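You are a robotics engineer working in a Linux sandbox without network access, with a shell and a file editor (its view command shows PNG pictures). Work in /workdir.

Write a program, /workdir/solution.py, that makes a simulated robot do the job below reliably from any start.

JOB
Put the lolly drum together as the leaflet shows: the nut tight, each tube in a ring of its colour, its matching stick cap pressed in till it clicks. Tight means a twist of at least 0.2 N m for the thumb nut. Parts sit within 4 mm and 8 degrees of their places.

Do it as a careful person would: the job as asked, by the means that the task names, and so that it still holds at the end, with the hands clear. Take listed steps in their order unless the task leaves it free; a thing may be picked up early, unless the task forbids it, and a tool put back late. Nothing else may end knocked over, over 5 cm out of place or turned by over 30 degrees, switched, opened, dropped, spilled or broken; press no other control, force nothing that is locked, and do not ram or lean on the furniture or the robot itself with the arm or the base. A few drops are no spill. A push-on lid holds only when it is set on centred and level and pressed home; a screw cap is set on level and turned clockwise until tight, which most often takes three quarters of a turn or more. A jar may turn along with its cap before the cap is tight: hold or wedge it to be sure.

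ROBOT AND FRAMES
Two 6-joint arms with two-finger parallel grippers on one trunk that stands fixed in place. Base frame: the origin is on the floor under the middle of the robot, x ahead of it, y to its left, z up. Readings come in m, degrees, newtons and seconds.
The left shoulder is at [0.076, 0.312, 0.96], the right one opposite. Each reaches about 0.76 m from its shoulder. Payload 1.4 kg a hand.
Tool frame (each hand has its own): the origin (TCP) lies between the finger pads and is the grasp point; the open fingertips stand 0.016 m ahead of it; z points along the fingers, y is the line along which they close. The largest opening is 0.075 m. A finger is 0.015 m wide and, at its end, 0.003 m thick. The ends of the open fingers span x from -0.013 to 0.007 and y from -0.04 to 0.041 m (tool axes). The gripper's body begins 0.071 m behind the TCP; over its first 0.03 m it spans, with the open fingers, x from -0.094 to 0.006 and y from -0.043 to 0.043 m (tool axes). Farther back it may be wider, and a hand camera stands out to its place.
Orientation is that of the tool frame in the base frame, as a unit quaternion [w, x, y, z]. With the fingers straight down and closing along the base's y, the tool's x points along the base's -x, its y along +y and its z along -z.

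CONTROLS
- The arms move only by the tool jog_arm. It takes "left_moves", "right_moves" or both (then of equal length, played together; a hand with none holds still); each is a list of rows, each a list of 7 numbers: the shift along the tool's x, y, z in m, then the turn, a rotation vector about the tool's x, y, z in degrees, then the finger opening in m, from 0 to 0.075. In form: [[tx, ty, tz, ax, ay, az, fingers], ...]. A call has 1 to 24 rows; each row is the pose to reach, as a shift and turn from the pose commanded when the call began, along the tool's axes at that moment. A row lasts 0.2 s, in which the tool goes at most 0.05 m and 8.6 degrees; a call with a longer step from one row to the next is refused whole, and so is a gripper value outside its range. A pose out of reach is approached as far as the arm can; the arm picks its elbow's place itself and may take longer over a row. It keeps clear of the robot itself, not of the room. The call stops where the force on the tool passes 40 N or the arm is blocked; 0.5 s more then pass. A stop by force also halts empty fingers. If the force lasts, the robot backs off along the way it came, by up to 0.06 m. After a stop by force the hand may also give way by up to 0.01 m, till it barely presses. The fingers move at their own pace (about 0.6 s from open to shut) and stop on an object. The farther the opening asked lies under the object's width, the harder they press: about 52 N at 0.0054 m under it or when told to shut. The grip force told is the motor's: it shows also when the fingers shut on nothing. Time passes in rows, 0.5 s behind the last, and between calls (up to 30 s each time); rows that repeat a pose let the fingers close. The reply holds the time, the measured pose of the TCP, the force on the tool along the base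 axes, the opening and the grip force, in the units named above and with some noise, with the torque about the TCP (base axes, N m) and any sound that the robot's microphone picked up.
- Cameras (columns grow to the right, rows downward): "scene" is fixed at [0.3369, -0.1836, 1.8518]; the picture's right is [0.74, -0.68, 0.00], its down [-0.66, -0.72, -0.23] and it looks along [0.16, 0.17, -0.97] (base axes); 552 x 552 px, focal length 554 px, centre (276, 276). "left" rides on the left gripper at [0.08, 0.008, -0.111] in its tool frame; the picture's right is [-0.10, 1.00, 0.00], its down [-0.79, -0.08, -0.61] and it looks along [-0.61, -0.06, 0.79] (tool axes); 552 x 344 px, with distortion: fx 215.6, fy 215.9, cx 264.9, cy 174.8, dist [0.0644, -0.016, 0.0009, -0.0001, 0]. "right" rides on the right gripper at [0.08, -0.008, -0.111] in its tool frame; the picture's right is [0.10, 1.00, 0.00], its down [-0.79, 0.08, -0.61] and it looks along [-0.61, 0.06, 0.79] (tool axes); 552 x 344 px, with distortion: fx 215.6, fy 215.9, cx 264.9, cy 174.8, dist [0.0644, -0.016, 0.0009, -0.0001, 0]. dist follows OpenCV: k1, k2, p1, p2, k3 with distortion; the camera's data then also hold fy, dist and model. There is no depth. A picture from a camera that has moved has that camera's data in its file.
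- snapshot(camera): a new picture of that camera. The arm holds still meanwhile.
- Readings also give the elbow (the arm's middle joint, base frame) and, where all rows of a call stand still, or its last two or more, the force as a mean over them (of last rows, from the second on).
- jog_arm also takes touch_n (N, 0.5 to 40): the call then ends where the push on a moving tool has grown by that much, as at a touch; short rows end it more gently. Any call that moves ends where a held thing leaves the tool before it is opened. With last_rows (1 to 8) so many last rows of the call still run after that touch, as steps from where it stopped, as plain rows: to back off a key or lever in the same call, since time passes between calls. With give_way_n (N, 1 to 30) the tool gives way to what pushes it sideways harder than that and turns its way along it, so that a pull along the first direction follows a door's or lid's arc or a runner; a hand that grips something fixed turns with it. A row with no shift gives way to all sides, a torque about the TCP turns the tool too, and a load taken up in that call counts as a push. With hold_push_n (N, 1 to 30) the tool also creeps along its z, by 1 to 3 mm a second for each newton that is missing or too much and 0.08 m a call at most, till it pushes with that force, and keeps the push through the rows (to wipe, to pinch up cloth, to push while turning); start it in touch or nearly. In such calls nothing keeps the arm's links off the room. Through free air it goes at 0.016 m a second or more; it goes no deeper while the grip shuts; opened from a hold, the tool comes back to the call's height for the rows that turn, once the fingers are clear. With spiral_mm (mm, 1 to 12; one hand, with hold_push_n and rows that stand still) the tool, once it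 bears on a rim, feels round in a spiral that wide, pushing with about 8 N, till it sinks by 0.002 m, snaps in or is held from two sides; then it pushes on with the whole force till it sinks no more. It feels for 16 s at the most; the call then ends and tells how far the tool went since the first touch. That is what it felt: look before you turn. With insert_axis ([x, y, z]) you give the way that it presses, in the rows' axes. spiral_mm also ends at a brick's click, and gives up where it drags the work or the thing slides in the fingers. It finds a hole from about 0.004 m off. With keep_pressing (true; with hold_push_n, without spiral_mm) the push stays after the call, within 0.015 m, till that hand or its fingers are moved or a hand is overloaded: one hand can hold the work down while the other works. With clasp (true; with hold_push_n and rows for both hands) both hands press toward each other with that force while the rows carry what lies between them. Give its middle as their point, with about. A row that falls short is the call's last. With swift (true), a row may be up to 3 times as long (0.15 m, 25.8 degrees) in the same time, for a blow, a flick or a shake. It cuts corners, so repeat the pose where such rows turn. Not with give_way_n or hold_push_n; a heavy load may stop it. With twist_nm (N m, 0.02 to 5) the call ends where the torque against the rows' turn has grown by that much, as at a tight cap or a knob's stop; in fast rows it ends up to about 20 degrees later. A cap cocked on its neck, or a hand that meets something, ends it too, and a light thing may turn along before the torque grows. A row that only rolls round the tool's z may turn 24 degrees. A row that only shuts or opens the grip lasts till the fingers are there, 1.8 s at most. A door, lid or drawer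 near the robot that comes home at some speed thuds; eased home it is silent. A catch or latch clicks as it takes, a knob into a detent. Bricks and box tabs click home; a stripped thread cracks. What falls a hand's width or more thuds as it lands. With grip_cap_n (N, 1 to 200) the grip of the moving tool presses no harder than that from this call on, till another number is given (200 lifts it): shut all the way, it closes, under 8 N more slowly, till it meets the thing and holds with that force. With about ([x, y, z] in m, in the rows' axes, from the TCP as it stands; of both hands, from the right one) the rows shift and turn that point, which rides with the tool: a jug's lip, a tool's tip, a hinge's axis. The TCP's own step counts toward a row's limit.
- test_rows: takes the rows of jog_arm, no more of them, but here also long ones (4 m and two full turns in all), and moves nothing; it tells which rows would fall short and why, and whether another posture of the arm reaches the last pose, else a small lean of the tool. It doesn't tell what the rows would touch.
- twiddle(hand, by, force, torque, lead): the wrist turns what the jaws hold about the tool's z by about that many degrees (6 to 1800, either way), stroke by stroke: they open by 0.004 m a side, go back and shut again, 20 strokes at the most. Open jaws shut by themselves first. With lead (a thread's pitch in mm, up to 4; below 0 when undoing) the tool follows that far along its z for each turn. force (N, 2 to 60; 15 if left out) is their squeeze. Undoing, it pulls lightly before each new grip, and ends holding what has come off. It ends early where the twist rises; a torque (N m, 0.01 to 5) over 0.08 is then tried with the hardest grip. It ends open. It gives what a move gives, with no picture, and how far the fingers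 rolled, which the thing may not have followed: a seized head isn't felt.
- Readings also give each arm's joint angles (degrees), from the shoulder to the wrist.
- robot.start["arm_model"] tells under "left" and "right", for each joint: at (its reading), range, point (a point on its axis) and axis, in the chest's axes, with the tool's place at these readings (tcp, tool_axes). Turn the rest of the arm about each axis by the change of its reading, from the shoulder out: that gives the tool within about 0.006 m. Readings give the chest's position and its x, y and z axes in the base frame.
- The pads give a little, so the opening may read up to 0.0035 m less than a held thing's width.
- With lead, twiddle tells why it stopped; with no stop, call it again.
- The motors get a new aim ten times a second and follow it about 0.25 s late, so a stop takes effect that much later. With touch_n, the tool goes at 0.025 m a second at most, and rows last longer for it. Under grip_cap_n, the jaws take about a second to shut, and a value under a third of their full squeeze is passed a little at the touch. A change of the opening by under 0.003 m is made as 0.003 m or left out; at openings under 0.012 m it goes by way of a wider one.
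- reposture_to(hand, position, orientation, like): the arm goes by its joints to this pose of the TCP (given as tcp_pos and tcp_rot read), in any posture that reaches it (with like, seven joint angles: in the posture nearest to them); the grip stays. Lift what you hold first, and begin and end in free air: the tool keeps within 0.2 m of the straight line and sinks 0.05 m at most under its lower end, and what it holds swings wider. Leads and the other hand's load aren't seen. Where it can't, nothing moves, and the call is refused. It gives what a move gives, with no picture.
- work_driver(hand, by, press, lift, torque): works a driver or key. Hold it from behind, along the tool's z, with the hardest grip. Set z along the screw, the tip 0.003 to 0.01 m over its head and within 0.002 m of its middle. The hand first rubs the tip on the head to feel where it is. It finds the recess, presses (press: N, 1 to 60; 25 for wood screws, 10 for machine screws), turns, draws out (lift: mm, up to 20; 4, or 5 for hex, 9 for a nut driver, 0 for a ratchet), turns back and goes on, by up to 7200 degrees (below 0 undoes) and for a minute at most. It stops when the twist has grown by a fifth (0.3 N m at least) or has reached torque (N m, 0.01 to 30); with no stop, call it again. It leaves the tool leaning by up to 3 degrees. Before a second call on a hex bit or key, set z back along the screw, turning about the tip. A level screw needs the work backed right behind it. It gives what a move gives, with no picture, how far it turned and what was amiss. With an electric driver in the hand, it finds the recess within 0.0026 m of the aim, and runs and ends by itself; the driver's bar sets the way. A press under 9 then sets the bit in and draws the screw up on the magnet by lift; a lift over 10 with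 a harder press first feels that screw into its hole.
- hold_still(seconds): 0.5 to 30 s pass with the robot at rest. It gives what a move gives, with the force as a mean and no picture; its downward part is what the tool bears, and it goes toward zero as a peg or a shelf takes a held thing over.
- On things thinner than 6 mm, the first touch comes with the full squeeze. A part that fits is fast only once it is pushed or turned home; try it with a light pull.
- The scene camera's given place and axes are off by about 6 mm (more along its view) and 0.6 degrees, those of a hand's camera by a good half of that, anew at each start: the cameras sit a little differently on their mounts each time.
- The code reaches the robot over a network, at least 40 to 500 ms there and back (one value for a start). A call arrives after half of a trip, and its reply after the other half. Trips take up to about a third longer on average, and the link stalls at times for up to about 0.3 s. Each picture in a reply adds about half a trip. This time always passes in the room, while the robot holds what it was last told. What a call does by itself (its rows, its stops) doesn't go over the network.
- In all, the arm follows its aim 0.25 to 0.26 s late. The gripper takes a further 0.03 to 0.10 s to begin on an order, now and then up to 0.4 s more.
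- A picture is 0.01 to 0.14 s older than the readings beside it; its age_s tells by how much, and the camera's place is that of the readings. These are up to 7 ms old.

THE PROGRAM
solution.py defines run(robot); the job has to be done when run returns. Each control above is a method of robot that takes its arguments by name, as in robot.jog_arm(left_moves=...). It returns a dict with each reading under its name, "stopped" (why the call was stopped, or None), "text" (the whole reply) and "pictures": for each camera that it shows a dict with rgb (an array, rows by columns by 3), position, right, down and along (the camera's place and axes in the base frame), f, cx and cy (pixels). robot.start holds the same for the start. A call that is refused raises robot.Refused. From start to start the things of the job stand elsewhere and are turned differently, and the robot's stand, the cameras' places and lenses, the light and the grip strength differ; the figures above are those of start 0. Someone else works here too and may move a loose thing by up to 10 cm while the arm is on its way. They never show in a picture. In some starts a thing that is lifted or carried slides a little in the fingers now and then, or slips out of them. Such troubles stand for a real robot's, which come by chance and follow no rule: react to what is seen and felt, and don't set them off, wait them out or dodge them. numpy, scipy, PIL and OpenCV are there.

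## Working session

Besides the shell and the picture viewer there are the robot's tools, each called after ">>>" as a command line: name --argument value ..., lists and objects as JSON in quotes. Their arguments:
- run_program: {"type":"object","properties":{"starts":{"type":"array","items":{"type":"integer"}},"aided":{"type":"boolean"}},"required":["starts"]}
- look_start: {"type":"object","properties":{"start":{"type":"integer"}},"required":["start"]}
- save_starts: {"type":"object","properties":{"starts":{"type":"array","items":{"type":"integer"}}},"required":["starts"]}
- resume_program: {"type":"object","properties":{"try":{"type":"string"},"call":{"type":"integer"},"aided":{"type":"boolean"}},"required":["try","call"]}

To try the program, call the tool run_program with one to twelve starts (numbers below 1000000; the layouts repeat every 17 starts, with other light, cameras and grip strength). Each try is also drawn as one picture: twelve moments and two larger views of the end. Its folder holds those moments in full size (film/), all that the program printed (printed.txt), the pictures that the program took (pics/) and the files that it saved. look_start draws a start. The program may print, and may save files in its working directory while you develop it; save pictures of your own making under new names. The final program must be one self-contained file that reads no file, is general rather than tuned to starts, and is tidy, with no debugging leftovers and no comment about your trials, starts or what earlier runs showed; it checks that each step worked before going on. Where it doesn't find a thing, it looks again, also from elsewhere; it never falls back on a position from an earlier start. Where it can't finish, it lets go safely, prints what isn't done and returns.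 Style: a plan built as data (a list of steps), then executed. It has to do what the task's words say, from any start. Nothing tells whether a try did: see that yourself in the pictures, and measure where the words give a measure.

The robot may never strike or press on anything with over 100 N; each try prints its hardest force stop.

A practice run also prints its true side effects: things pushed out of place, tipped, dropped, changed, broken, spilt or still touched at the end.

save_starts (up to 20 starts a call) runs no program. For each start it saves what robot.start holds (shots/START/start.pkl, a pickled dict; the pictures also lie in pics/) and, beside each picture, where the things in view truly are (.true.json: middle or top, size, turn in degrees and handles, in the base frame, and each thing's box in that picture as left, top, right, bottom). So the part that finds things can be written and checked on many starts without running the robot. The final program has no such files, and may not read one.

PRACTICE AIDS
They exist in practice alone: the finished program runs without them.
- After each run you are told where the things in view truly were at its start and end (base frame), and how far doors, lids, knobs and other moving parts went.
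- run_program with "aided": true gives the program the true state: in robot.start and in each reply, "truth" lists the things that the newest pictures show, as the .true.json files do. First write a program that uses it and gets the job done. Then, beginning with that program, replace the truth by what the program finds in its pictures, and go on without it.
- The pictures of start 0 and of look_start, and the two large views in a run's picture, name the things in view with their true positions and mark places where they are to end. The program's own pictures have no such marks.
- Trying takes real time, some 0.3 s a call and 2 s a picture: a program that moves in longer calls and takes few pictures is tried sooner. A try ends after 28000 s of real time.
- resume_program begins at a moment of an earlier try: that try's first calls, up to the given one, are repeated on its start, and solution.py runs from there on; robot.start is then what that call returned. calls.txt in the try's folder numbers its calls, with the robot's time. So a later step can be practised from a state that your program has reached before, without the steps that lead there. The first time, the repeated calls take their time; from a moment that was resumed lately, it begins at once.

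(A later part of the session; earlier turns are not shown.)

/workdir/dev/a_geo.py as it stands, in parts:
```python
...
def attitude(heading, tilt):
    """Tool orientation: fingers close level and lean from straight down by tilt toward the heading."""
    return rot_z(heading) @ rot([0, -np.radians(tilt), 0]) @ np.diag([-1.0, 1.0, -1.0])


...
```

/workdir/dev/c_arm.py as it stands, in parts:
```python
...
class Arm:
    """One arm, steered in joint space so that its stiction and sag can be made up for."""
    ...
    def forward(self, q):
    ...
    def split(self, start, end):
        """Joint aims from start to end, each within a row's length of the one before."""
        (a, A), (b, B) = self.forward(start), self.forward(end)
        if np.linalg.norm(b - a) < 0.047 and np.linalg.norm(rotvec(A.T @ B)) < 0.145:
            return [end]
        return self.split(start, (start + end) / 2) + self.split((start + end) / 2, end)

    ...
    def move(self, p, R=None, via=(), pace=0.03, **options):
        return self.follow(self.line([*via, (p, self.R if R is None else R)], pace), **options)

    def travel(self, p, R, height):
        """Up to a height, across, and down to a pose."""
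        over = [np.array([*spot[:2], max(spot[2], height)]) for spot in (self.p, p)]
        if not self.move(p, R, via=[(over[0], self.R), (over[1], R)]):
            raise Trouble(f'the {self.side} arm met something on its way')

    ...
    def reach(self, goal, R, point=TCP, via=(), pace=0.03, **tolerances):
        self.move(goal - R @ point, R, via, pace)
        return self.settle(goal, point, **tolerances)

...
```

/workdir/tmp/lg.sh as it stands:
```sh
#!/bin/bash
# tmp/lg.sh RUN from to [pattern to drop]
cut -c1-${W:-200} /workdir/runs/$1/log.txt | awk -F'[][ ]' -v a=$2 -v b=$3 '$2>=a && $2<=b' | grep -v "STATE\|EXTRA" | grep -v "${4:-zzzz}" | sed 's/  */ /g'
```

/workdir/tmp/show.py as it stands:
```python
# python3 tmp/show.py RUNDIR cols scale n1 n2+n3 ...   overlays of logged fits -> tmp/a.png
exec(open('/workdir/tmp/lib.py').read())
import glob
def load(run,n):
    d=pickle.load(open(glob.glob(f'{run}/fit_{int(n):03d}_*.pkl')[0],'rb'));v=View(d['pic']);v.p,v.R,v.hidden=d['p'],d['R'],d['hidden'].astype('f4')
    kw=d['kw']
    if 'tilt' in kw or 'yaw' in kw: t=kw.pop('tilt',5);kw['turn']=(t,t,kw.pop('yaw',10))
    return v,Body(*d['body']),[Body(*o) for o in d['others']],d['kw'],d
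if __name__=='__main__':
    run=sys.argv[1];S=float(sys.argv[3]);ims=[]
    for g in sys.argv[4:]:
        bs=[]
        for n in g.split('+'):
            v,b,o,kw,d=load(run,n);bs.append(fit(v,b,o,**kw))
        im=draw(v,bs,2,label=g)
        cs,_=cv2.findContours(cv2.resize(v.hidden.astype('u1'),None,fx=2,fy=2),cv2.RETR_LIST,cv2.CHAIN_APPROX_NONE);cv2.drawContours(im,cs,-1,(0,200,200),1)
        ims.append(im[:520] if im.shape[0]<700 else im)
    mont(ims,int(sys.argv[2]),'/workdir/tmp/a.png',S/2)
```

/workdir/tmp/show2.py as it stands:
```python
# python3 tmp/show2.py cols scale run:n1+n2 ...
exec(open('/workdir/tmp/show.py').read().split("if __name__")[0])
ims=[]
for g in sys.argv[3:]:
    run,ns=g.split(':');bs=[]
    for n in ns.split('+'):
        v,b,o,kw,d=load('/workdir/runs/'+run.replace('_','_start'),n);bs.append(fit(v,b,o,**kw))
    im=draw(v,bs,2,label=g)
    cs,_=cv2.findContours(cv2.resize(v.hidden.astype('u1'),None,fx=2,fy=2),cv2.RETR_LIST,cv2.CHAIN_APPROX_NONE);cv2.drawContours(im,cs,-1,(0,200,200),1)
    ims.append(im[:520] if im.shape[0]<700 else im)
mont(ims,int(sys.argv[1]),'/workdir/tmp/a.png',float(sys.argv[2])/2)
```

```bash
cd /workdir && python3 - <<'E'
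import pickle,glob,numpy as np
np.set_printoptions(precision=3,suppress=True,linewidth=200)
for n in (4,5,6,7):
    d,N=pickle.load(open(f'/workdir/runs/020_start25/state_{n}.pkl','rb'))
    print(n,N)
    for s in ('left','right'):
        a=d[s][2]
        print(s,a['p'],np.degrees(a['q']),'aim',np.degrees(a['aim']),'lag',np.degrees(a['lag'][:,0]), a['reply'].get(s+'_joint angles'))
    print(a['reply'].get('text','')[:900])
E
W=150 tmp/lg.sh 020_start25 195 245 "fit \|stroke"; sed -n '205,250p' runs/020_start25/calls.txt | tr '\n' ';'
```

```text
4 [74, 28, 117.2]
left [0.47  0.032 0.889] [-32.302  44.645  62.96   54.13   -2.6    -0.1  ] aim [-32.413  43.524  61.992  54.887  -2.572  -0.121] lag [-0.097 -0.2   -0.17   0.074  0.033 -0.019] [32.3, 44.6, 0.0, 63.0, 54.2, 87.4, 0.1]
right [ 0.239 -0.519  0.989] [-47.285  12.546  88.918  79.675  -1.189 -17.399] aim [-47.558  13.536  87.741  80.414  -1.651 -17.543] lag [ 0.016  0.113  0.022 -0.08  -0.047  0.05 ] [-47.3, 12.5, 0.0, 88.9, 79.7, 91.2, -17.4]
t: 104.6
left_tcp_pos: [0.4496, 0.4405, 0.9879]
left_tcp_rot: [0.166, -0.259, 0.951, 0.02]
left_contact_force: [-4.0, -1.8, -2.0]
left_wrist_torque: [0.05, -0.04, 0.04]
left_opening: 0.0269
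left_grasp_force: 55.9
left_joint angles: [-20.7, 23.5, 0.0, 74.1, 63.2, 90.5, 9.7]
left_elbow: [0.177, 0.3438, 1.202]
right_tcp_pos: [0.2394, -0.5187, 0.9888]
right_tcp_rot: [-0.015, 0.257, 0.966, -0.003]
right_contact_force: [-2.2, 3.6, -2.0]
right_wrist_torque: [0.01, -0.06, -0.06]
right_opening: 0.0597
right_grasp_force: 0.1
right_joint angles: [-47.3, 12.5, 0.0, 88.9, 79.7, 91.2, -17.4]
right_elbow: [0.113, -0.357, 1.218]
right joints allow a turn about the tool's z of: [140.0, -100.0]
chest position: [-0.0001, 0.0002, 0.96]
chest axes: [[1.0, 0.0, 0.0], [0.0, 1.0, 0.0], [0.0, 0.0, 1.0]]
5 [186, 58, 357.8]
left [0.468 0.03  0.9  ] [-36.178  54.272  42.58   80.722  22.406 -82.614] aim [-36.471  55.218  41.682  81.207  22.561 -82.733] lag [-0.206 -0.019 -0.502  0.227  0.084 -0.033] [36.2, 54.2, 0.0, 42.6, 80.8, 112.4, 82.6]
right [ 0.239 -0.519  0.989] [-47.285  12.546  88.918  79.675  -1.189 -17.399] aim [-47.558  13.536  87.741  80.414  -1.651 -17.543] lag [ 0.016  0.113  0.022 -0.08  -0.047  0.05 ] [-47.3, 12.5, 0.0, 88.9, 79.7, 91.2, -17.4]
t: 104.6
left_tcp_pos: [0.4496, 0.4405, 0.9879]
left_tcp_rot: [0.166, -0.259, 0.951, 0.02]
left_contact_force: [-4.0, -1.8, -2.0]
left_wrist_torque: [0.05, -0.04, 0.04]
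left_opening: 0.0269
left_grasp_force: 55.9
left_joint angles: [-20.7, 23.5, 0.0, 74.1, 63.2, 90.5, 9.7]
left_elbow: [0.177, 0.3438, 1.202]
right_tcp_pos: [0.2394, -0.5187, 0.9888]
right_tcp_rot: [-0.015, 0.257, 0.966, -0.003]
right_contact_force: [-2.2, 3.6, -2.0]
right_wrist_torque: [0.01, -0.06, -0.06]
right_opening: 0.0597
right_grasp_force: 0.1
right_joint angles: [-47.3, 12.5, 0.0, 88.9, 79.7, 91.2, -17.4]
right_elbow: [0.113, -0.357, 1.218]
right joints allow a turn about the tool's z of: [140.0, -100.0]
chest position: [-0.0001, 0.0002, 0.96]
chest axes: [[1.0, 0.0, 0.0], [0.0, 1.0, 0.0], [0.0, 0.0, 1.0]]
6 [225, 76, 409.4]
left [0.291 0.305 0.987] [  2.452  -9.252 110.49   69.838   6.765 -34.214] aim [50.3   11.762 88.75  79.004 -3.02  20.179] lag [ 2.385 -0.012 -0.503  0.23  -1.691  1.961] [-2.5, -9.3, 0.0, 110.5, 69.9, 96.8, 34.2]
right [0.536 0.046 0.886] [36.135 51.676 56.514 34.778 -0.19  -0.897] aim [36.127 50.522 56.05  35.208 -0.129 -0.947] lag [ 0.006 -0.462  0.036 -0.164  0.065 -0.048] [36.1, 51.6, 0.0, 56.5, 34.8, 90.2, -0.9]
t: 409.4
left_tcp_pos: [0.2894, 0.3057, 0.9864]
left_tcp_rot: [0.088, -0.319, 0.943, 0.035]
left_contact_force: [1.7, -0.2, 1.2]
left_wrist_torque: [0.05, -0.03, 0.04]
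left_opening: 0.0503
left_grasp_force: 0.2
left_joint angles: [-2.7, -9.4, 0.0, 110.7, 70.0, 96.7, 34.2]
left_elbow: [0.0371, 0.2991, 1.22]
right_tcp_pos: [0.5356, 0.046, 0.886]
right_tcp_rot: [0.303, -0.3, 0.9, 0.095]
right_contact_force: [-0.1, -1.1, -2.5]
right_wrist_torque: [0.02, -0.04, 0.01]
right_opening: 0.0515
right_grasp_force: 0.0
right_joint angles: [36.1, 51.6, 0.0, 56.5, 34.8, 90.2, -0.9]
right_elbow: [0.243, -0.1659, 1.1242]
right joints allow a turn about the tool's z of: [120.0, -120.0]
chest position: [-0.0001, 0.0002, 0.96]
chest axes: [[1.0, 0.0, 0.0], [0.0, 1.0, 0.0], [0.0, 0.0, 1.0]]
7 [251, 90, 452.0]
left [0.278 0.313 0.983] [  6.171 -10.51  112.568  70.382   4.176 -31.707] aim [52.762 13.757 87.694 80.417 -3.1   22.   ] lag [ 4.853  1.836 -1.457  1.524 -3.24   3.736] [-6.2, -10.5, 0.0, 112.6, 70.4, 94.2, 31.7]
right [0.489 0.091 0.882] [42.665 55.46  48.48  43.942 -1.009 -0.503] aim [42.739 54.038 48.722 43.873 -1.039 -0.476] lag [-0.025 -0.146  0.113 -0.407 -0.029 -0.073] [42.7, 55.4, 0.0, 48.5, 44.0, 91.0, -0.5]
t: 452.0
left_tcp_pos: [0.2778, 0.3135, 0.9826]
left_tcp_rot: [0.071, -0.327, 0.942, 0.021]
left_contact_force: [1.6, -0.7, 0.5]
left_wrist_torque: [0.07, -0.05, 0.04]
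left_opening: 0.0503
left_grasp_force: 0.1
left_joint angles: [-6.4, -10.6, 0.0, 112.7, 70.4, 94.2, 31.7]
left_elbow: [0.032, 0.2971, 1.2199]
right_tcp_pos: [0.4887, 0.0909, 0.8821]
right_tcp_rot: [0.261, -0.352, 0.894, 0.092]
right_contact_force: [2.4, 2.0, -2.6]
right_wrist_torque: [0.05, -0.08, -0.05]
right_opening: 0.0519
right_grasp_force: 0.0
right_joint angles: [42.7, 55.4, 0.0, 48.5, 44.0, 91.0, -0.5]
right_elbow: [0.2339, -0.139, 1.1101]
right joints allow a turn about the tool's z of: [120.0, -120.0]
chest position: [-0.0001, 0.0002, 0.96]
chest axes: [[1.0, 0.0, 0.0], [0.0, 1.0, 0.0], [0.0, 0.0, 1.0]]
[195 371s] shut [ 1.3 0.7 -0.1] 0.0316 [1.4 0.1 0.4]
[198 377s] choose right [534.2 52.1 834.9] [56. 37. 40.] lack 10.5 ahead 37
[200 382s] in hand [-2. -0.1 0.1] 0.9
[210 393s] in hand [-0.8 0. 0.4] 0.2
[210 393s] off [-0.1 3.5 4.2] [-0.9 2.9] T [ 0.9 4.7 41. ] tilt 1
[212 394s] in hand [-1. -0.1 0.5] 0.2
[212 394s] off [-0.4 2.7 4. ] [-1.2 2.1] T [ 0.9 3.7 41. ] tilt 1
[213 397s] lowered 20.0 11.1 [1. 0.4 3.1]
[214 397s] in hand [-1.2 -0. -0.2] 1.3
[214 397s] landed [-1.5 0.2 -5.9] T [-0.1 1.7 31. ] tilt 2
[216 398s] in hand [-1.8 -0.2 -0. ] 1.2
[216 398s] off [-3.1 -1.4 2.7] [-3.7 -1.8] T [-1.1 0.7 39. ] tilt 2
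[218 400s] in hand [-2.1 0.2 0.1] 0.2
[218 400s] off [-0.8 0.8 3.8] [-1.6 0.3] T [ 0.9 2.7 40. ] tilt 1
[219 403s] lowered 19.8 11.4 [1.1 0.4 1.9]
[220 403s] in hand [-1.7 -0.1 -0.7] 1.5
[220 403s] landed [-2.4 -1.1 -6.5] T [-0.1 1.7 29. ] tilt 2
[221 405s] down [-2.3 -2.2 4. ] [0. 1.3 2.3]
[225 409s] tube sits [-0.2 0.2 0.5] T [ -0.1 0.7 -34. ] tilt 0
[225 409s] ===== 7 set_tube 0.0
[225 409s] choose right [487.3 89.7 834.1] [53. 42. 36.] lack 11.6 ahead 42
[225 409s] choose right [ 491.2 -277.7 813.2] [36. 3. 36.] lack 0.0 ahead 3
[232 424s] shut [-0.4 -0.2 0.5] 0.0316 [-0.5 -0.4 3. ]
[234 430s] choose right [487.3 89.7 834.1] [53. 42. 36.] lack 11.6 ahead 42
[236 435s] in hand [-0.6 0.3 0.5] 0.9
[238 437s] in hand [-0.5 0.2 -0. ] 0.3
[238 437s] off [-2. 0.6 6.2] [-3.1 -0.5] T [-1.8 0.7 43. ] tilt 1
[241 440s] in hand [-1. 0.3 -0. ] 0.1
[241 440s] off [-1.3 2.5 4.3] [-2.1 1.8] T [-0.8 2.7 41. ] tilt 0
[244 442s] in hand [-1.6 0.5 -0.6] 0.3
[244 442s] off [0.2 0.9 5.4] [-0.8 0. ] T [ 0.2 1.7 42. ] tilt 1
[245 445s] lowered 21.4 19.6 [-2. -1.8 -0.1]
205 388.7 s jog_arm;206 389.7 s jog_arm;207 391.0 s jog_arm;208 392.0 s jog_arm;209 393.2 s jog_arm;210 393.3 s snapshot;211 394.5 s jog_arm;212 394.6 s snapshot;213 397.0 s jog_arm;214 397.2 s snapshot;215 398.9 s jog_arm;216 399.1 s snapshot;217 400.5 s jog_arm;218 400.6 s snapshot;219 403.0 s jog_arm;220 403.1 s snapshot;221 405.5 s jog_arm;222 406.5 s jog_arm;223 407.6 s jog_arm;224 409.4 s jog_arm;225 409.6 s snapshot;226 414.0 s jog_arm;227 418.7 s jog_arm;228 418.8 s snapshot;229 420.7 s jog_arm;230 420.9 s snapshot;231 422.8 s jog_arm;232 424.4 s jog_arm;233 426.6 s jog_arm;234 430.9 s jog_arm;235 435.3 s jog_arm;236 435.4 s snapshot;237 437.6 s jog_arm;238 437.8 s snapshot;239 438.9 s jog_arm;240 440.0 s jog_arm;241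 440.1 s snapshot;242 441.3 s jog_arm;243 442.4 s jog_arm;244 442.5 s snapshot;245 445.1 s jog_arm;246 445.2 s snapshot;247 447.4 s jog_arm;248 448.4 s jog_arm;249 450.1 s jog_arm;250 452.0 s jog_arm;
```

```bash
cd /workdir && python3 - <<'E'
import pickle,numpy as np
s=pickle.load(open('/workdir/shots/0/start.pkl','rb'))
for side in ('left','right'):
    print(side, s['arm_model'][side]['range'], s['arm_model'][side]['at'])
print([k for k in s])
E
W=150 tmp/lg.sh 020_start31 262 472 "fit " | cut -c1-170 | head -120; cat tmp/ed.py
```

```text
left [[-148.0, 173.0], [-88.0, 118.0], [0.0, 0.0], [2.0, 175.0], [-88.0, 88.0], [2.0, 178.0], [-118.0, 118.0]] [-37.65, 5.43, 0.0, 103.63, 70.94, 90.17, -37.61]
right [[-148.0, 173.0], [-88.0, 118.0], [0.0, 0.0], [2.0, 175.0], [-88.0, 88.0], [2.0, 178.0], [-118.0, 118.0]] [-28.67, 5.28, 0.0, 93.9, 80.47, 90.32, -28.61]
['stopped', 'text', 't', 'left_tcp_pos', 'left_tcp_rot', 'left_contact_force', 'left_wrist_torque', 'left_opening', 'left_grasp_force', 'left_joint angles', 'left_elbow', 'right_tcp_pos', 'right_tcp_rot', 'right_contact_force', 'right_wrist_torque', 'right_opening', 'right_grasp_force', 'right_joint angles', 'right_elbow', 'chest position', 'chest axes', 'pictures', 'arm_model']
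[262 431s] down [ 0.5 -0.6 3. ] [ 0.1 -0.2 1.3]
[266 435s] tube sits [0. 0.1 0.2] T [ 0.4 -0.4 -34. ] tilt 0
[266 435s] ===== 7 set_tube 0.0
[266 435s] choose right [533.4 22.9 836.5] [50. 34. 36.] lack 9.3 ahead 34
[266 435s] choose right [ 470.8 -116.7 815.4] [36. 24. 36.] lack 0.0 ahead 24
[274 450s] shut [ 2.1 -0.4 1.3] 0.0326 [0.5 0. 0.3]
[275 452s] STOP stopped in row 6 (right hand): the held thing left the tool; the commanded pose is now the measured one
[275 452s] TROUBLE a part has slipped out of the right hand @ set_tube>bring>fetch>lift>move>follow>send
[276 452s] ===== 7 set_tube 20.0
[283 466s] survey plate [470. 56. 720.] -80 0.76
[283 466s] survey tubes [ 496.5 -174.5 720. ] -93 0.82
[283 466s] survey caps [478. 308. 720.] -99 0.72
[284 471s] choose right [532.1 33.7 907.3] [40. 50. 40.] lack 0.0 ahead 35
[287 477s] choose right [531.6 24.6 835. ] [52. 35. 34.] lack 11.0 ahead 35
[287 477s] choose right [ 468.3 -108.7 817. ] [34. 48. 34.] lack 0.0 ahead 25
[294 491s] shut [-1.3 -0.1 -0.4] 0.0326 [-0.9 0.6 2.5]
[296 497s] choose right [531.6 24.6 835. ] [51. 57. 34.] lack 10.9 ahead 35
[298 500s] in hand [-0.9 -0.8 0.7] 1.1
[301 507s] from side [ 8.5 -9.7 1.6] 6.2 0.53 T [48.5 -9. 78. ] tilt 3
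[313 524s] in hand [-1.1 13.1 5.5] 5.5
[313 524s] off [-27.7 27.9 -1.6] [-27.4 28.2] T [-21.6 -36.4 37. ] tilt 6
[313 524s] TROUBLE the part has slid in the fingers @ set_tube>insert>line_up
[314 524s] ===== 7 set_tube -20.0
[319 536s] survey plate [470. 56. 720.] -80 0.76
[319 536s] survey tubes [ 497.3 -174.6 720. ] -93 0.79
[319 536s] survey caps [478. 308. 720.] -99 0.7
[320 538s] choose right [532.2 33.8 833.9] [57. 13. 40.] lack 11.6 ahead 35
[322 543s] in hand [ 1.8 12.5 4.3] 1.2
[325 546s] from side [0. 0. 0.] 1.2 0.0 T [-32.6 -33.4 73. ] tilt 10
[326 548s] STOP stopped in row 4 (left hand): the force on the tool passed its limit at 40 N (the readings are from after the stop); the commanded pos
[326 548s] TROUBLE the left arm met something on its way @ set_tube>bring>approach>sight_from_side>park>travel
[327 548s] ===== 7 set_tube 35.0
[332 561s] survey plate [470. 56. 720.] -80 0.75
[332 561s] survey tubes [ 497.3 -174.6 720. ] -93 0.8
[332 561s] survey caps [482. 350. 720.] -99 0.72
[333 563s] choose right [532.2 33.9 833.9] [57. 73. 40.] lack 11.6 ahead 35
[335 568s] in hand [-0.1 12.7 5.7] 2.2
[338 575s] from side [1.4 0.2 3.9] 4.7 0.77 T [-31. -7.4 70. ] tilt 9
[350 593s] in hand [-0.5 2.7 3.2] 11.3
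[350 593s] off [-2.6 11.1 -2.3] [-2.1 11.4] T [-5. -1.4 35. ] tilt 14
[360 609s] in hand [ 1.4 -0.6 4.2] 6.2
[360 609s] off [ -0.6 -8.8 -21.8] [ 5. -5.4] T [-3. -3.4 19. ] tilt 6
[370 626s] in hand [-1.4 0.1 6.1] 6.4
[370 626s] off [-41.2 -21.6 -4.4] [-40.1 -21. ] T [14.5 24. 37. ] tilt 5
[380 646s] in hand [ 0. -0.2 4.6] 10.8
[380 646s] off [-42.1 -20.4 -3.2] [-41.2 -20. ] T [18.5 21. 37. ] tilt 14
[390 665s] in hand [ 3.7 -1.1 2.1] 9.6
[390 665s] off [-31. -12.3 -3.7] [-30.1 -11.8] T [-23. -13.4 37. ] tilt 15
[391 667s] lowered 12.3 0.1 [-5.1 -5. 17.7]
[392 667s] in hand [ 4. -0.8 1.8] 10.7
[392 667s] landed [-31. -12. -3.7] T [-22. -13.4 37. ] tilt 17
[394 669s] in hand [-4.9 0.3 6. ] 13.8
[394 669s] off [-29.3 -3.7 -1.4] [-29. -3.5] T [-22. -13.4 37. ] tilt 17
[404 686s] in hand [ 0.9 -0.2 3.4] 6.2
[404 686s] off [-29.4 -9.8 -3.2] [-28.6 -9.4] T [-24. -10.4 37. ] tilt 12
[414 703s] in hand [-5.5 1. 6.5] 12.9
[414 703s] off [-25.8 -2.1 -1. ] [-25.6 -2. ] T [-20. -13.4 37. ] tilt 16
[414 703s] TROUBLE the part has slid in the fingers @ set_tube>insert>line_up
[415 703s] ===== 7 set_tube -35.0
[420 712s] survey plate [470. 56. 720.] -80 0.76
[420 712s] survey tubes [ 497.3 -174.6 720. ] -93 0.81
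[420 712s] survey caps [482. 350. 720.] -99 0.72
[420 712s] choose right [532. 33.4 833.9] [54. 5. 36.] lack 11.9 ahead 35
[422 718s] in hand [-1.2 0.9 4.3] 13.2
[424 723s] from side [4.9 3.9 0.5] 10.2 0.55 T [21.5 21. 37. ] tilt 14
[435 760s] in hand [ 1.3 -2.7 -1.7] 39.2
[435 760s] off [-108.1 -119.6 -30.2] [ -98.8 -109.5] T [ 6.6 -69.6 -3. ] tilt 40
[445 789s] in hand [-1.9 -1.3 0.8] 44.6
[445 789s] off [-63.5 -66.1 -0.5] [-63.4 -65.9] T [-24.5 6. 27. ] tilt 51
[456 807s] in hand [-11.5 -3.1 4.5] 27.4
[456 807s] off [14.2 1.8 8. ] [12.6 0.9] T [ 2. -16.4 41. ] tilt 28
[456 807s] TROUBLE the part has slid in the fingers @ set_tube>insert>line_up
def sub(path, old, new):
    path=path if path.startswith('/') else '/workdir/dev/'+path
    s=open(path).read(); assert s.count(old)==1,(path,old,s.count(old)); open(path,'w').write(s.replace(old,new))
def between(path, a, b, new):
    """replace from the start of a up to (not including) b"""
    path=path if path.startswith('/') else '/workdir/dev/'+path
    s=open(path).read(); assert s.count(a)==1,(a,s.count(a)); i=s.index(a); j=s.index(b,i); open(path,'w').write(s[:i]+new+s[j:])
```

View /workdir/runs/020_start31/film.png

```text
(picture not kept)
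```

```bash
cd /workdir && grep -n "^\[301\|^\[325\|^\[338\|^\[424" runs/020_start31/log.txt | cut -c1-130;  grep -n "^\[332\|^\[372\|^\[395" runs/020_start28/log.txt | cut -c1-130
```

```text
217:[301 507s] fit 89 steel 19 seen 309 sup 0.98 moved [ 0.6 -6.5  8.3] turn [-1.   0.3  0.3]
218:[301 507s] fit 90 green 4 seen 44 sup 0.45 moved [ 5.6  0.  -0.3] turn [-0.3  3.7  0. ]
219:[301 507s] fit 91 green 4 seen 37 sup 0.33 moved [ 4.4  0.3 -0.8] turn [ 0.2 -3.1 -0. ]
220:[301 507s] fit 92 green 4 seen 52 sup 0.53 moved [15.2  0.6  0.9] turn [ 0.1 -3.2 -0. ]
221:[301 507s] fit 93 green 4 seen 34 sup 0.29 moved [-2.7  0.4 -4.7] turn [-0.   2.4 -0. ]
222:[301 507s] fit 94 green 4 seen 40 sup 0.36 moved [-0.7 -0.1  3.6] turn [-0.2  3.   0. ]
223:[301 507s] from side [ 8.5 -9.7  1.6] 6.2 0.53 T [48.5 -9.  78. ] tilt 3
239:[325 546s] fit 101 steel 19 seen 277 sup 0.77 moved [ 2.2 -1.6  4.2] turn [-0.4  0.6  0.7]
240:[325 546s] fit 102 green 4 seen 0 sup 0.00 moved [0. 0. 0.] turn [0. 0. 0.]
241:[325 546s] fit 103 green 4 seen 0 sup 0.00 moved [0. 0. 0.] turn [0. 0. 0.]
242:[325 546s] fit 104 green 4 seen 0 sup 0.00 moved [0. 0. 0.] turn [0. 0. 0.]
243:[325 546s] fit 105 green 4 seen 0 sup 0.00 moved [0. 0. 0.] turn [0. 0. 0.]
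244:[325 546s] fit 106 green 4 seen 0 sup 0.00 moved [0. 0. 0.] turn [0. 0. 0.]
245:[325 546s] from side [0. 0. 0.] 1.2 0.0 T [-32.6 -33.4  73. ] tilt 10
257:[338 575s] fit 110 steel 19 seen 407 sup 0.86 moved [1.2 1.1 3.2] turn [-0.2  1.   0.6]
258:[338 575s] fit 111 green 4 seen 66 sup 0.77 moved [1.4 0.2 3.9] turn [ 0.4 -2.6  0. ]
259:[338 575s] fit 112 green 4 seen 62 sup 0.76 moved [-3.2 -0.5  3.1] turn [-0. -0. -0.]
260:[338 575s] fit 113 green 4 seen 54 sup 0.56 moved [6.2 0.8 2. ] turn [ 0.7 -5.4  0. ]
261:[338 575s] fit 114 green 4 seen 52 sup 0.63 moved [-8.3 -1.1  1.3] turn [-0.5  3.6  0. ]
262:[338 575s] fit 115 green 4 seen 35 sup 0.37 moved [-1.3 -0.1  0.9] turn [-0.2  1.4 -0. ]
263:[338 575s] from side [1.4 0.2 3.9] 4.7 0.77 T [-31.   -7.4  70. ] tilt 9
314:[424 723s] fit 140 steel 19 seen 533 sup 0.90 moved [-1.9 -2.1  3.6] turn [-0.7  0.6  0.5]
315:[424 723s] fit 141 green 4 seen 47 sup 0.55 moved [4.9 3.9 0.5] turn [ 3.7 -4.4 -0. ]
316:[424 723s] fit 142 green 4 seen 45 sup 0.53 moved [-2.8 -2.4  1.6] turn [-0.4  0.5  0. ]
317:[424 723s] fit 143 green 4 seen 27 sup 0.27 moved [-2.4 -2.1  0.8] turn [-0.9  1.1 -0. ]
318:[424 723s] fit 144 green 4 seen 47 sup 0.55 moved [-10.5  -8.9   1.4] turn [-4.7  5.6 -0. ]
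319:[424 723s] fit 145 green 4 seen 26 sup 0.27 moved [ 3.3  2.7 -2.3] turn [ 2.5 -2.9 -0. ]
320:[424 723s] from side [4.9 3.9 0.5] 10.2 0.55 T [21.5 21.  37. ] tilt 14
277:[332 555s] fit 117 steel 25 seen 505 sup 0.90 moved [ 3.7 -4.2 -5. ] turn [-0.5 -0.  -3.2]
278:[332 555s] fit 118 red 4 seen 84 sup 0.72 moved [-0.9 -0.5 -1.3] turn [-0.2  0.9  0. ]
279:[332 555s] fit 119 red 4 seen 52 sup 0.52 moved [-9.4 -1.2 -0.6] turn [-0.7  6.3  0. ]
280:[332 555s] fit 120 red 4 seen 73 sup 0.65 moved [ 7.8  0.9 -1.4] turn [ 0.6 -4.7  0. ]
281:[332 555s] fit 121 red 4 seen 40 sup 0.40 moved [-1.4 -0.1 -2.4] turn [-0.1  0.9 -0. ]
282:[332 555s] fit 122 red 4 seen 42 sup 0.37 moved [-0.5 -0.1  0.5] turn [-0.1  1.  -0. ]
283:[332 555s] from side [-0.9 -0.5 -1.3] 0.4 0.72 T [-21.8 -23.3  77. ] tilt 0
322:[372 625s] fit 138 steel 28 seen 414 sup 0.85 moved [-0.7 -8.3 -6.4] turn [-0.3  0.1 -3.1]
323:[372 625s] fit 139 green 4 seen 83 sup 0.72 moved [-0.9 -0.5 -1.4] turn [-0.2  0.6  0. ]
324:[372 625s] fit 140 green 4 seen 48 sup 0.49 moved [-7.7 -1.6  0.1] turn [-0.9  4.8  0. ]
325:[372 625s] fit 141 green 4 seen 74 sup 0.67 moved [ 5.9  1.2 -1.4] turn [ 0.8 -4.   0. ]
326:[372 625s] fit 142 green 4 seen 43 sup 0.44 moved [-3.7 -0.6 -3.3] turn [-0.4  2.3  0. ]
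327:[372 625s] fit 143 green 4 seen 63 sup 0.58 moved [12.7  2.4 -2.1] turn [ 1.6 -8.5  0. ]
328:[372 625s] from side [-0.9 -0.5 -1.4] 1.0 0.72 T [-12.2 -25.9  75. ] tilt 0
353:[395 665s] fit 154 steel 31 seen 495 sup 0.93 moved [ 3.6 -7.6 -5.9] turn [-0.4 -0.  -3.1]
354:[395 665s] fit 155 orange 4 seen 96 sup 0.82 moved [-1.2 -0.8  0.5] turn [-0.1  0.   0. ]
355:[395 665s] fit 156 orange 4 seen 57 sup 0.52 moved [-1.  -0.3  0. ] turn [ 0.2 -1.   0. ]
356:[395 665s] fit 157 orange 4 seen 93 sup 0.82 moved [11.   3.  -0.6] turn [ 1.9 -7.   0. ]
357:[395 665s] fit 158 orange 4 seen 54 sup 0.53 moved [-13.1  -3.4  -2.5] turn [-1.6  6.1  0. ]
358:[395 665s] fit 159 orange 4 seen 48 sup 0.43 moved [13.1  3.4 -2. ] turn [ 1.9 -7.4  0. ]
359:[395 665s] from side [-0.3 -5.1  0.3] 1.9 0.82 T [-24.9 -19.1  68. ] tilt 0
```

```bash
cd /workdir && python3 tmp/show2.py 2 1.0 020_31:89+92 020_31:101+102 020_31:110+111 020_25:104+108 020_28:117+118 020_28:154+157
```

```text
(no output)
```

View /workdir/tmp/a.png

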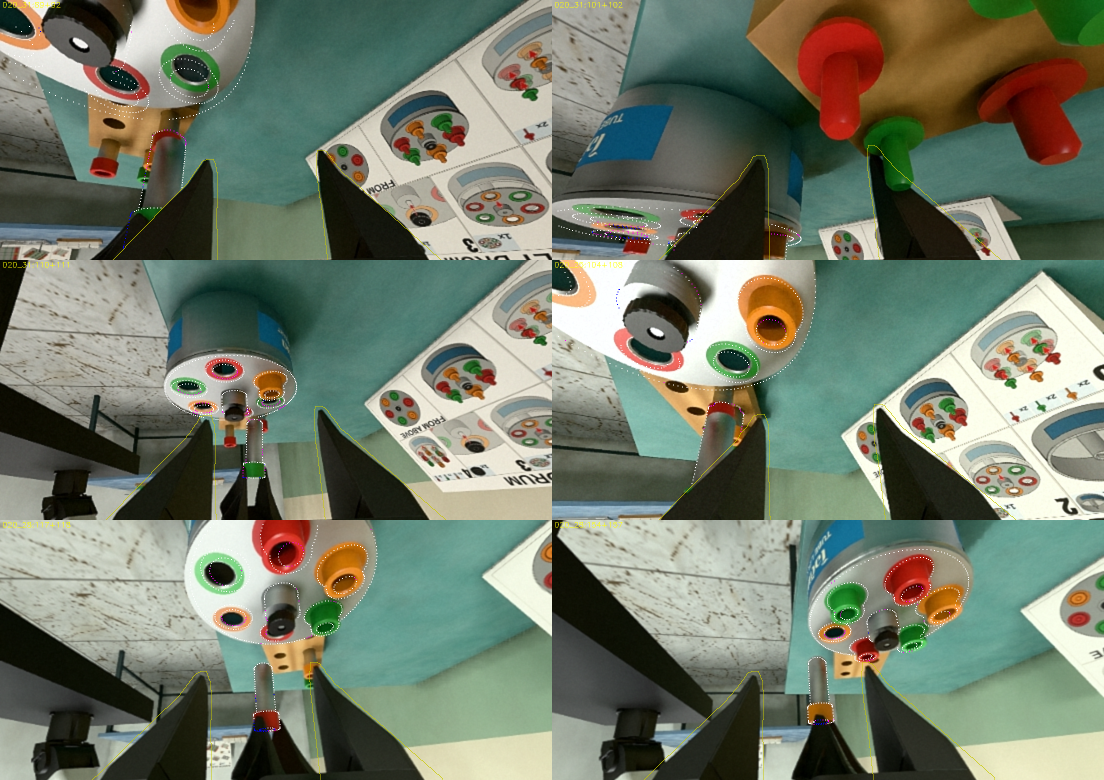

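```bash
cd /workdir && cat > dev/e13.py <<'E'
def run(robot):
    arm = Arm(robot, 'left')
    def show(tag):
        print(tag, 'q', np.degrees(arm.q).round(1), 'aim', np.degrees(arm.aim).round(1), 'miss', ((arm.p - arm.forward(arm.aim)[0]) * 1e3).round(0), arm.reply['t'], arm.reply['stopped'])
        print('   ', [l for l in arm.reply['text'].split('\n') if not l.startswith(('left_', 'right_', 'chest', 't:'))])
    arm.travel(np.array([0.47, 0.04, 0.9]), attitude(30, 8), 0.93); show('there')
    arm.move(np.array([0.47, 0.04, 0.95])); show('up')
    arm.move(np.array([0.47, 0.04, 0.99])); show('up')
    arm.move(np.array([0.47, 0.04, 1.03])); show('up')
    arm.move(np.array([0.47, 0.04, 0.9]), attitude(30, 8)); show('down')
    arm.aim = arm.q.copy()
    arm.move(np.array([0.47, 0.04, 0.9]), attitude(30, 8)); show('down')
    arm.travel(np.array([0.24, 0.52, 0.99]), attitude(30, 0), 0.99); show('park')
E
cat dev/a_geo.py dev/b_vis.py <(echo;echo) dev/b_fit.py <(echo;echo) dev/b_parts.py <(echo;echo) dev/c_arm.py dev/z_dev.py dev/e13.py > solution.py
```

```text
(no output)
```

>>> run_program --starts '[25]' --aided true

```text
start 25: the program ran to its end; ended at 14 s after 7 calls; force stops 0; side effects: none; picture: runs/021_start25/film.png
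truly, at the start (base frame, m): lolly drum middle [0.593, 0.045, 0.787], turned -102.0 degrees; drum plate middle [0.661, 0.301, 0.734], turned -91.0 degrees; red lolly tube middle [0.504, -0.136, 0.774], turned -69.0 degrees; green lolly tube middle [0.444, -0.159, 0.774], turned -69.0 degrees; orange lolly tube middle [0.527, -0.196, 0.774], turned -69.0 degrees; red lolly tube middle [0.49, -0.279, 0.774], turned -69.0 degrees; green lolly tube middle [0.55, -0.256, 0.774], turned -69.0 degrees; orange lolly tube middle [0.467, -0.219, 0.774], turned -69.0 degrees; thumb nut middle [0.431, 0.062, 0.728], turned -74.0 degrees; red stick cap middle [0.443, 0.209, 0.771], turned -95.0 degrees; green stick cap middle [0.499, 0.204, 0.771], turned -95.0 degrees; orange stick cap middle [0.452, 0.317, 0.771], turned -95.0 degrees; red stick cap middle [0.503, 0.258, 0.771], turned -95.0 degrees; green stick cap middle [0.447, 0.263, 0.771], turned -95.0 degrees; orange stick cap middle [0.508, 0.312, 0.771], turned -95.0 degrees; stick holder middle [0.475, 0.261, 0.747], turned -95.0 degrees
truly, at the end (base frame, m): lolly drum middle [0.593, 0.045, 0.787], turned -102.0 degrees; drum plate middle [0.661, 0.301, 0.734], turned -91.0 degrees; red lolly tube middle [0.504, -0.136, 0.774], turned -69.0 degrees; green lolly tube middle [0.444, -0.159, 0.774], turned -69.0 degrees; orange lolly tube middle [0.527, -0.196, 0.774], turned -69.0 degrees; red lolly tube middle [0.49, -0.279, 0.774], turned -69.0 degrees; green lolly tube middle [0.55, -0.256, 0.774], turned -69.0 degrees; orange lolly tube middle [0.467, -0.219, 0.774], turned -69.0 degrees; thumb nut middle [0.431, 0.062, 0.728], turned -74.0 degrees; red stick cap middle [0.443, 0.209, 0.771], turned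 -95.0 degrees; green stick cap middle [0.499, 0.204, 0.771], turned -95.0 degrees; orange stick cap middle [0.452, 0.317, 0.771], turned -95.0 degrees; red stick cap middle [0.503, 0.258, 0.771], turned -95.0 degrees; green stick cap middle [0.447, 0.263, 0.771], turned -95.0 degrees; orange stick cap middle [0.508, 0.312, 0.771], turned -95.0 degrees; stick holder middle [0.475, 0.261, 0.747], turned -95.0 degrees
there q [-30.1  54.7  42.5  79.3   6.7 -60.1] aim [-30.5  55.3  42.3  78.5   7.2 -60.3] miss [-2.  3.  4.] 4.8 None
    ["left joints allow a turn about the tool's z of: [30.0, -50.0]"]
up q [-30.1  49.5  43.5  84.    6.7 -60.1] aim [-30.6  48.5  43.2  84.5   6.8 -60.4] miss [ 2.  2. -9.] 6.3 None
    ["left joints allow a turn about the tool's z of: [10.0, -50.0]"]
up q [-30.3  44.9  43.8  87.8   6.7 -60.3] aim [-30.6  44.9  42.3  88.8   6.8 -60.4] miss [ 1.  2. -6.] 7.9 None
    ["left joints allow a turn about the tool's z of: [0.0, -50.0]"]
up q [-30.3  43.7  44.8  87.6   6.7 -60.3] aim [-30.1  41.7  42.   92.2   6.8 -60. ] miss [ 10.  -8. -27.] 8.9 None
    ['left hand out of reach, approached as far as the arm can: row 2 (row 2: joint 4 at its end (1 is at the shoulder); short by 0.011 m and 0.0 degrees)', "left joints allow a turn about the tool's z of: [0.0, -50.0]"]
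down q [-30.6  58.   39.3  77.6   7.  -60.3] aim [-30.7  55.   41.4  78.8   7.4 -59.8] miss [  8.  -6. -15.] 10.8 None
    ["left joints allow a turn about the tool's z of: [20.0, -50.0]"]
down q [-30.4  54.8  42.3  79.5   7.  -59.8] aim [-30.1  52.8  42.8  80.7   6.7 -59.6] miss [  3.  -4. -14.] 11.8 None
    ["left joints allow a turn about the tool's z of: [30.0, -50.0]"]
park q [-29.8  43.1  46.2  87.6   7.  -58.7] aim [48.2 10.6 88.8 80.5  0.4 18.3] miss [ 194. -449.  -27.] 13.6 None
    ['left hand out of reach, approached as far as the arm can: row 5 (row 5: joint 4 at its end (1 is at the shoulder); short by 0.01 m and 1.0 degrees)', "left joints allow a turn about the tool's z of: [0.0, -60.0]"]
```

```bash
cd /workdir
W=230 tmp/lg.sh 020_start22 345 376 "fit "; W=230 tmp/lg.sh 020_start28 420 446 "fit "; W=130 tmp/lg.sh 020_start26 500 559 "fit " | grep -A14 "how rep" | tail -16
```

```text
[345 565s] choose left [530.5 -37.4 864.5] [ 39. -36. 39.] lack 0.0 ahead -36
[347 569s] in hand [-1.6 -0.6 -1.5] 0.7
[350 572s] in hand [-1.6 -0.8 -1.4] 0.1
[350 572s] off [ 0.1 -0. 5.6] [-0.9 0.6] T [ 2.8 1. 57. ] tilt 3
[351 574s] lowered 17.6 17.1 [-1.2 0.5 2.9]
[352 574s] in hand [-1.7 -0.4 -1.6] 1.6
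[352 574s] landed [ -2. 1.5 -12. ] T [ 0.8 2. 40. ] tilt 4
[352 574s] mouth [ 0.2 0.4 24.6]
[354 576s] in hand [-1.1 0. -1.4] 0.8
[354 576s] off [1.3 1.6 3.4] [0.7 2. ] T [ 3.8 2. 10. ] tilt 3
[357 579s] in hand [-1.1 0.1 -1.4] 0.4
[357 579s] off [ 0.1 -0.9 3.9] [-0.6 -0.4] T [ 2.8 -1. 10. ] tilt 2
[358 580s] lowered 9.9 7.6 [-2.4 1.3 1.7]
[358 580s] how flange
[360 582s] lowered 1.5 0.1 [-2.5 2.4 1.7]
[361 584s] pressed 6 [-4.4 4.7 -0.6] [-1.2 -0.7 7.8]
[362 586s] pressed 8 [-5.4 4.2 -1.7] [-4.9 3.6 10.1]
[363 588s] pressed 10 [-5.8 4.3 -2.4] [-0.9 0.4 13.4]
[364 589s] pressed 12 [-6.4 3.7 -3.1] [-1. 0.9 16. ]
[365 591s] pressed 14 [-6.6 3.9 -3.8] [-5.4 4.4 16.3]
[366 593s] pressed 16 [-6.6 4.1 -4.1] [-4.1 2.2 19. ]
[367 595s] pressed 19 [-7.4 4.7 -5.4] [-4.1 2.2 24.4]
[368 597s] STOP stopped in row 6 (left hand): the arm was blocked (hand on something outside); the commanded pose is now the measured one
[368 597s] pressed 22 [-4. 1.6 0.4] [ 0.5 -0.1 3.6]
[369 599s] STOP stopped in row 6 (left hand): the arm was blocked (hand on something outside); the commanded pose is now the measured one
[369 599s] pressed 25 [-4.4 1.6 -0.5] [-1. 1.3 5.3]
[370 601s] STOP stopped in row 10 (left hand): the arm was blocked (hand on something outside); the commanded pose is now the measured one
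[370 601s] pressed 28 [-3.2 3.1 -1.4] [-4.7 3.6 4.2]
[374 605s] cap sits [ 0.1 0.2 -0. ] T [1.8 1. 2. ] tilt 0
[374 605s] ===== 13 set_cap 0.0
[374 605s] choose left [478.4 -67. 858.7] [ 34. -41. 34.] lack 0.0 ahead -41
[374 605s] choose left [433.1 201.3 799.2] [ 44. -15. 34.] lack 6.5 ahead -15
[421 708s] in hand [-0.7 1.1 -0.5] 0.9
[421 708s] off [-0. 2.4 3.7] [-0.7 2.8] T [ 1.2 1.9 56. ] tilt 1
[422 710s] lowered 15.7 17.1 [-2.9 2.4 -0.1]
[423 710s] in hand [-0.9 1. -0.6] 2.3
[423 710s] landed [ -1.8 3.6 -14.9] T [ 0.2 3.9 39. ] tilt 2
[423 710s] mouth [ 0. 0. 24.6]
[427 715s] in hand [-0.4 0.7 -0.2] 0.2
[427 715s] off [1.7 0.3 6.4] [0.6 1.1] T [ 2.2 -0.1 14. ] tilt 1
[430 717s] in hand [-0.3 0.4 -0.2] 0.3
[430 717s] off [ 0.9 -0.4 5.1] [0.1 0.2] T [ 1.2 -0.1 12. ] tilt 0
[431 719s] lowered 11.1 9.6 [ 1.1 -0.2 2.6]
[431 719s] how pinch
[432 721s] pressed 6 [0.6 0.5 1.8] [-2.3 2.1 8. ]
[433 723s] pressed 8 [0.9 0.2 1.1] [ 0.4 -0.5 10.9]
[434 724s] pressed 10 [ 0.6 -0.1 0.5] [-1.2 0.8 12.5]
[435 726s] pressed 12 [ 0.3 -0.2 0. ] [-0.7 0.5 15.5]
[436 728s] pressed 14 [-0.1 -0.1 -0.9] [-1.2 1.6 18.1]
[437 730s] pressed 16 [-0.1 0.2 -1.2] [-1.7 3. 20.4]
[438 732s] pressed 19 [-0.9 0.6 -2.4] [-7. 5.3 22.8]
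[439 734s] STOP stopped in row 6 (left hand): the arm was blocked; the commanded pose is now the measured one
[439 734s] pressed 22 [ 2.1 -0.2 2.7] [-0.4 -0.2 4.8]
[440 736s] STOP stopped in row 8 (left hand): the arm was blocked; the commanded pose is now the measured one
[440 736s] pressed 25 [2.3 1.3 1.1] [-1.6 1.7 4.8]
[444 740s] cap sits [0.1 0.1 0.1] T [ 1.2 -1.1 2. ] tilt 0
[444 740s] ===== 13 set_cap 0.0
[444 740s] choose left [485.9 -65. 860.4] [ 36. -41. 36.] lack 0.0 ahead -41
[444 740s] choose left [419.9 210. 801. ] [ 43. -14. 36.] lack 4.5 ahead -14
[541 878s] how repinch
[545 883s] pressed 6 [-2.2 -0.5 0. ] [ 0.3 -1.1 8. ]
[546 885s] pressed 8 [-2.3 -0.4 -0.7] [-2.5 1.3 9.4]
[547 887s] pressed 10 [-2.4 -0.4 -1.2] [-0.2 -1. 12.7]
[548 889s] pressed 12 [-2.6 -0.3 -1.9] [-2. 1.6 14. ]
[549 890s] pressed 14 [-2.6 -0.3 -2.4] [ 2.3 -1.2 17.3]
[550 892s] pressed 16 [-2.9 -0.2 -2.8] [ 1.3 -2.5 19.3]
[551 894s] pressed 19 [-3.3 0. -3.7] [-2.1 0.8 20.8]
[552 896s] pressed 22 [-4.5 1.2 -6. ] [-0.1 -0.8 24. ]
[553 898s] pressed 25 [-5. 0.9 -7.7] [ 1.8 -2. 28.7]
[557 902s] cap sits [-0.2 -0.1 -0.9] T [-0.7 0.1 2. ] tilt 0
```

```bash
cd /workdir && W=170 tmp/lg.sh 020_start16 1 40 | head -50; sed -n '8,18p' runs/020_start16/calls.txt | tr '\n' ';'; ls runs/020_start16/pics | head -20; grep -h "held thing left" runs/0*/log.txt | cut -c1-80
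```

```text
[3 5s] survey drum [604. 46. 720.] 0 1.11
[3 5s] survey plate [648. 330. 720.] -90 0.91
[3 5s] survey tubes [ 472. -220. 720.] -90 0.55
[3 5s] survey caps [472. 270. 720.] -93 0.38
[3 5s] survey nut [454. -32. 720.] 0 1.27
[3 5s] ===== 1 fit_plate 0.0
[5 11s] fit 1 shiny 3 seen 231 sup 0.67 moved [-2.9 8.9 13.1] turn [ 0.8 -1.3 0. ]
[5 11s] fit 2 shiny 3 seen 232 sup 0.67 moved [0. 0. 0.] turn [ 0. -0. 0.]
[5 11s] choose left [648. 330. 744.] [ 42. -35. 38.] lack 0.0 ahead 3
[7 17s] fit 3 steel 15 seen 574 sup 0.96 moved [-15.7 -3.8 -2.8] turn [-0.1 1.9 -1. ]
[9 19s] fit 4 steel 15 seen 840 sup 0.96 moved [0.4 0.4 0.3] turn [-0.1 -0. 0. ]
[12 24s] shut [ 0.6 -0.2 1.4] 0.037 [-3.7 -0.1 -0.5]
[14 26s] fit 5 shiny 3 seen 229 sup 0.66 moved [-0.1 0.1 0. ] turn [ 0.1 -0. 0. ]
[14 26s] fit 6 shiny 3 seen 229 sup 0.66 moved [-0. -0. -0.] turn [ 0. 0. -0.]
[15 29s] STOP stopped in row 8 (left hand): the held thing left the tool; the commanded pose is now the measured one
[15 29s] TROUBLE a part has slipped out of the left hand @ fit_plate>travel>move>follow>send
[16 29s] ===== 1 fit_plate 20.0
[23 45s] survey drum [604. 46. 720.] 0 1.11
[23 45s] survey plate [636. 328. 720.] -93 0.92
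[23 45s] survey tubes [ 472. -220. 720.] -90 0.75
[23 45s] survey caps [470. 270. 720.] -93 0.71
[23 45s] survey nut [454. -32. 720.] 0 1.27
[25 52s] fit 7 shiny 3 seen 199 sup 0.62 moved [-8. 4. 9.1] turn [-0.2 -0. 0. ]
[25 52s] fit 8 shiny 3 seen 199 sup 0.62 moved [-0. -0. 0.] turn [-0. 0. -0.]
[25 52s] choose left [636. 328. 744.] [ 46. -35. 40.] lack 0.0 ahead 3
[27 57s] fit 9 steel 15 seen 578 sup 0.95 moved [-11.1 -4.2 -2.8] turn [0. 0. 0.2]
[29 60s] fit 10 steel 15 seen 832 sup 0.95 moved [ 0.5 0.6 -0.3] turn [ 0. -0. 0.1]
[32 65s] shut [-0.8 -1. -0.4] 0.037 [-1.3 -0.7 1.5]
[34 67s] fit 11 shiny 3 seen 212 sup 0.66 moved [ 0.2 0.1 -0.5] turn [ 0.1 -0.2 0. ]
[34 67s] fit 12 shiny 3 seen 211 sup 0.66 moved [ 0. -0. 0.] turn [-0. -0. 0.]
[36 71s] fit 13 steel 15 seen 312 sup 0.74 moved [-4.4 2.4 10.2] turn [ 0.7 -0.3 0.7]
[36 71s] fit 14 shiny 3 seen 166 sup 0.64 moved [ 0.1 -0.2 -0.3] turn [-0.1 0. 0. ]
[36 71s] plate off [-12.2 2.9 71.6] [-16. 4.5] [-0.6 -1.1 -0.2] 0
8 19.6 s jog_arm;9 19.8 s snapshot;10 22.0 s jog_arm;11 23.1 s jog_arm;12 24.9 s jog_arm;13 26.8 s jog_arm;14 27.0 s snapshot;15 29.7 s jog_arm;16 29.9 s snapshot;17 31.3 s hold_still;18 32.4 s jog_arm;000_left.json
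000_left.png
000_right.json
000_right.png
000_scene.json
000_scene.png
004_scene.json
004_scene.png
007_right.json
007_right.png
010_left.json
010_left.png
012_left.json
012_left.png
018_right.json
018_right.png
021_scene.json
021_scene.png
030_scene.json
030_scene.png
[359] STOP stopped in row 9 (right hand): the held thing left the tool; the comm
[203 410s] STOP stopped in row 13 (left hand): the held thing left the tool; the
[13 26s] STOP stopped in row 6 (left hand): the held thing left the tool; the co
[15 29s] STOP stopped in row 8 (left hand): the held thing left the tool; the co
[310 518s] STOP stopped in row 8 (right hand): the held thing left the tool; the
[351 586s] STOP stopped in row 6 (right hand): the held thing left the tool; the
[275 452s] STOP stopped in row 6 (right hand): the held thing left the tool; the
```

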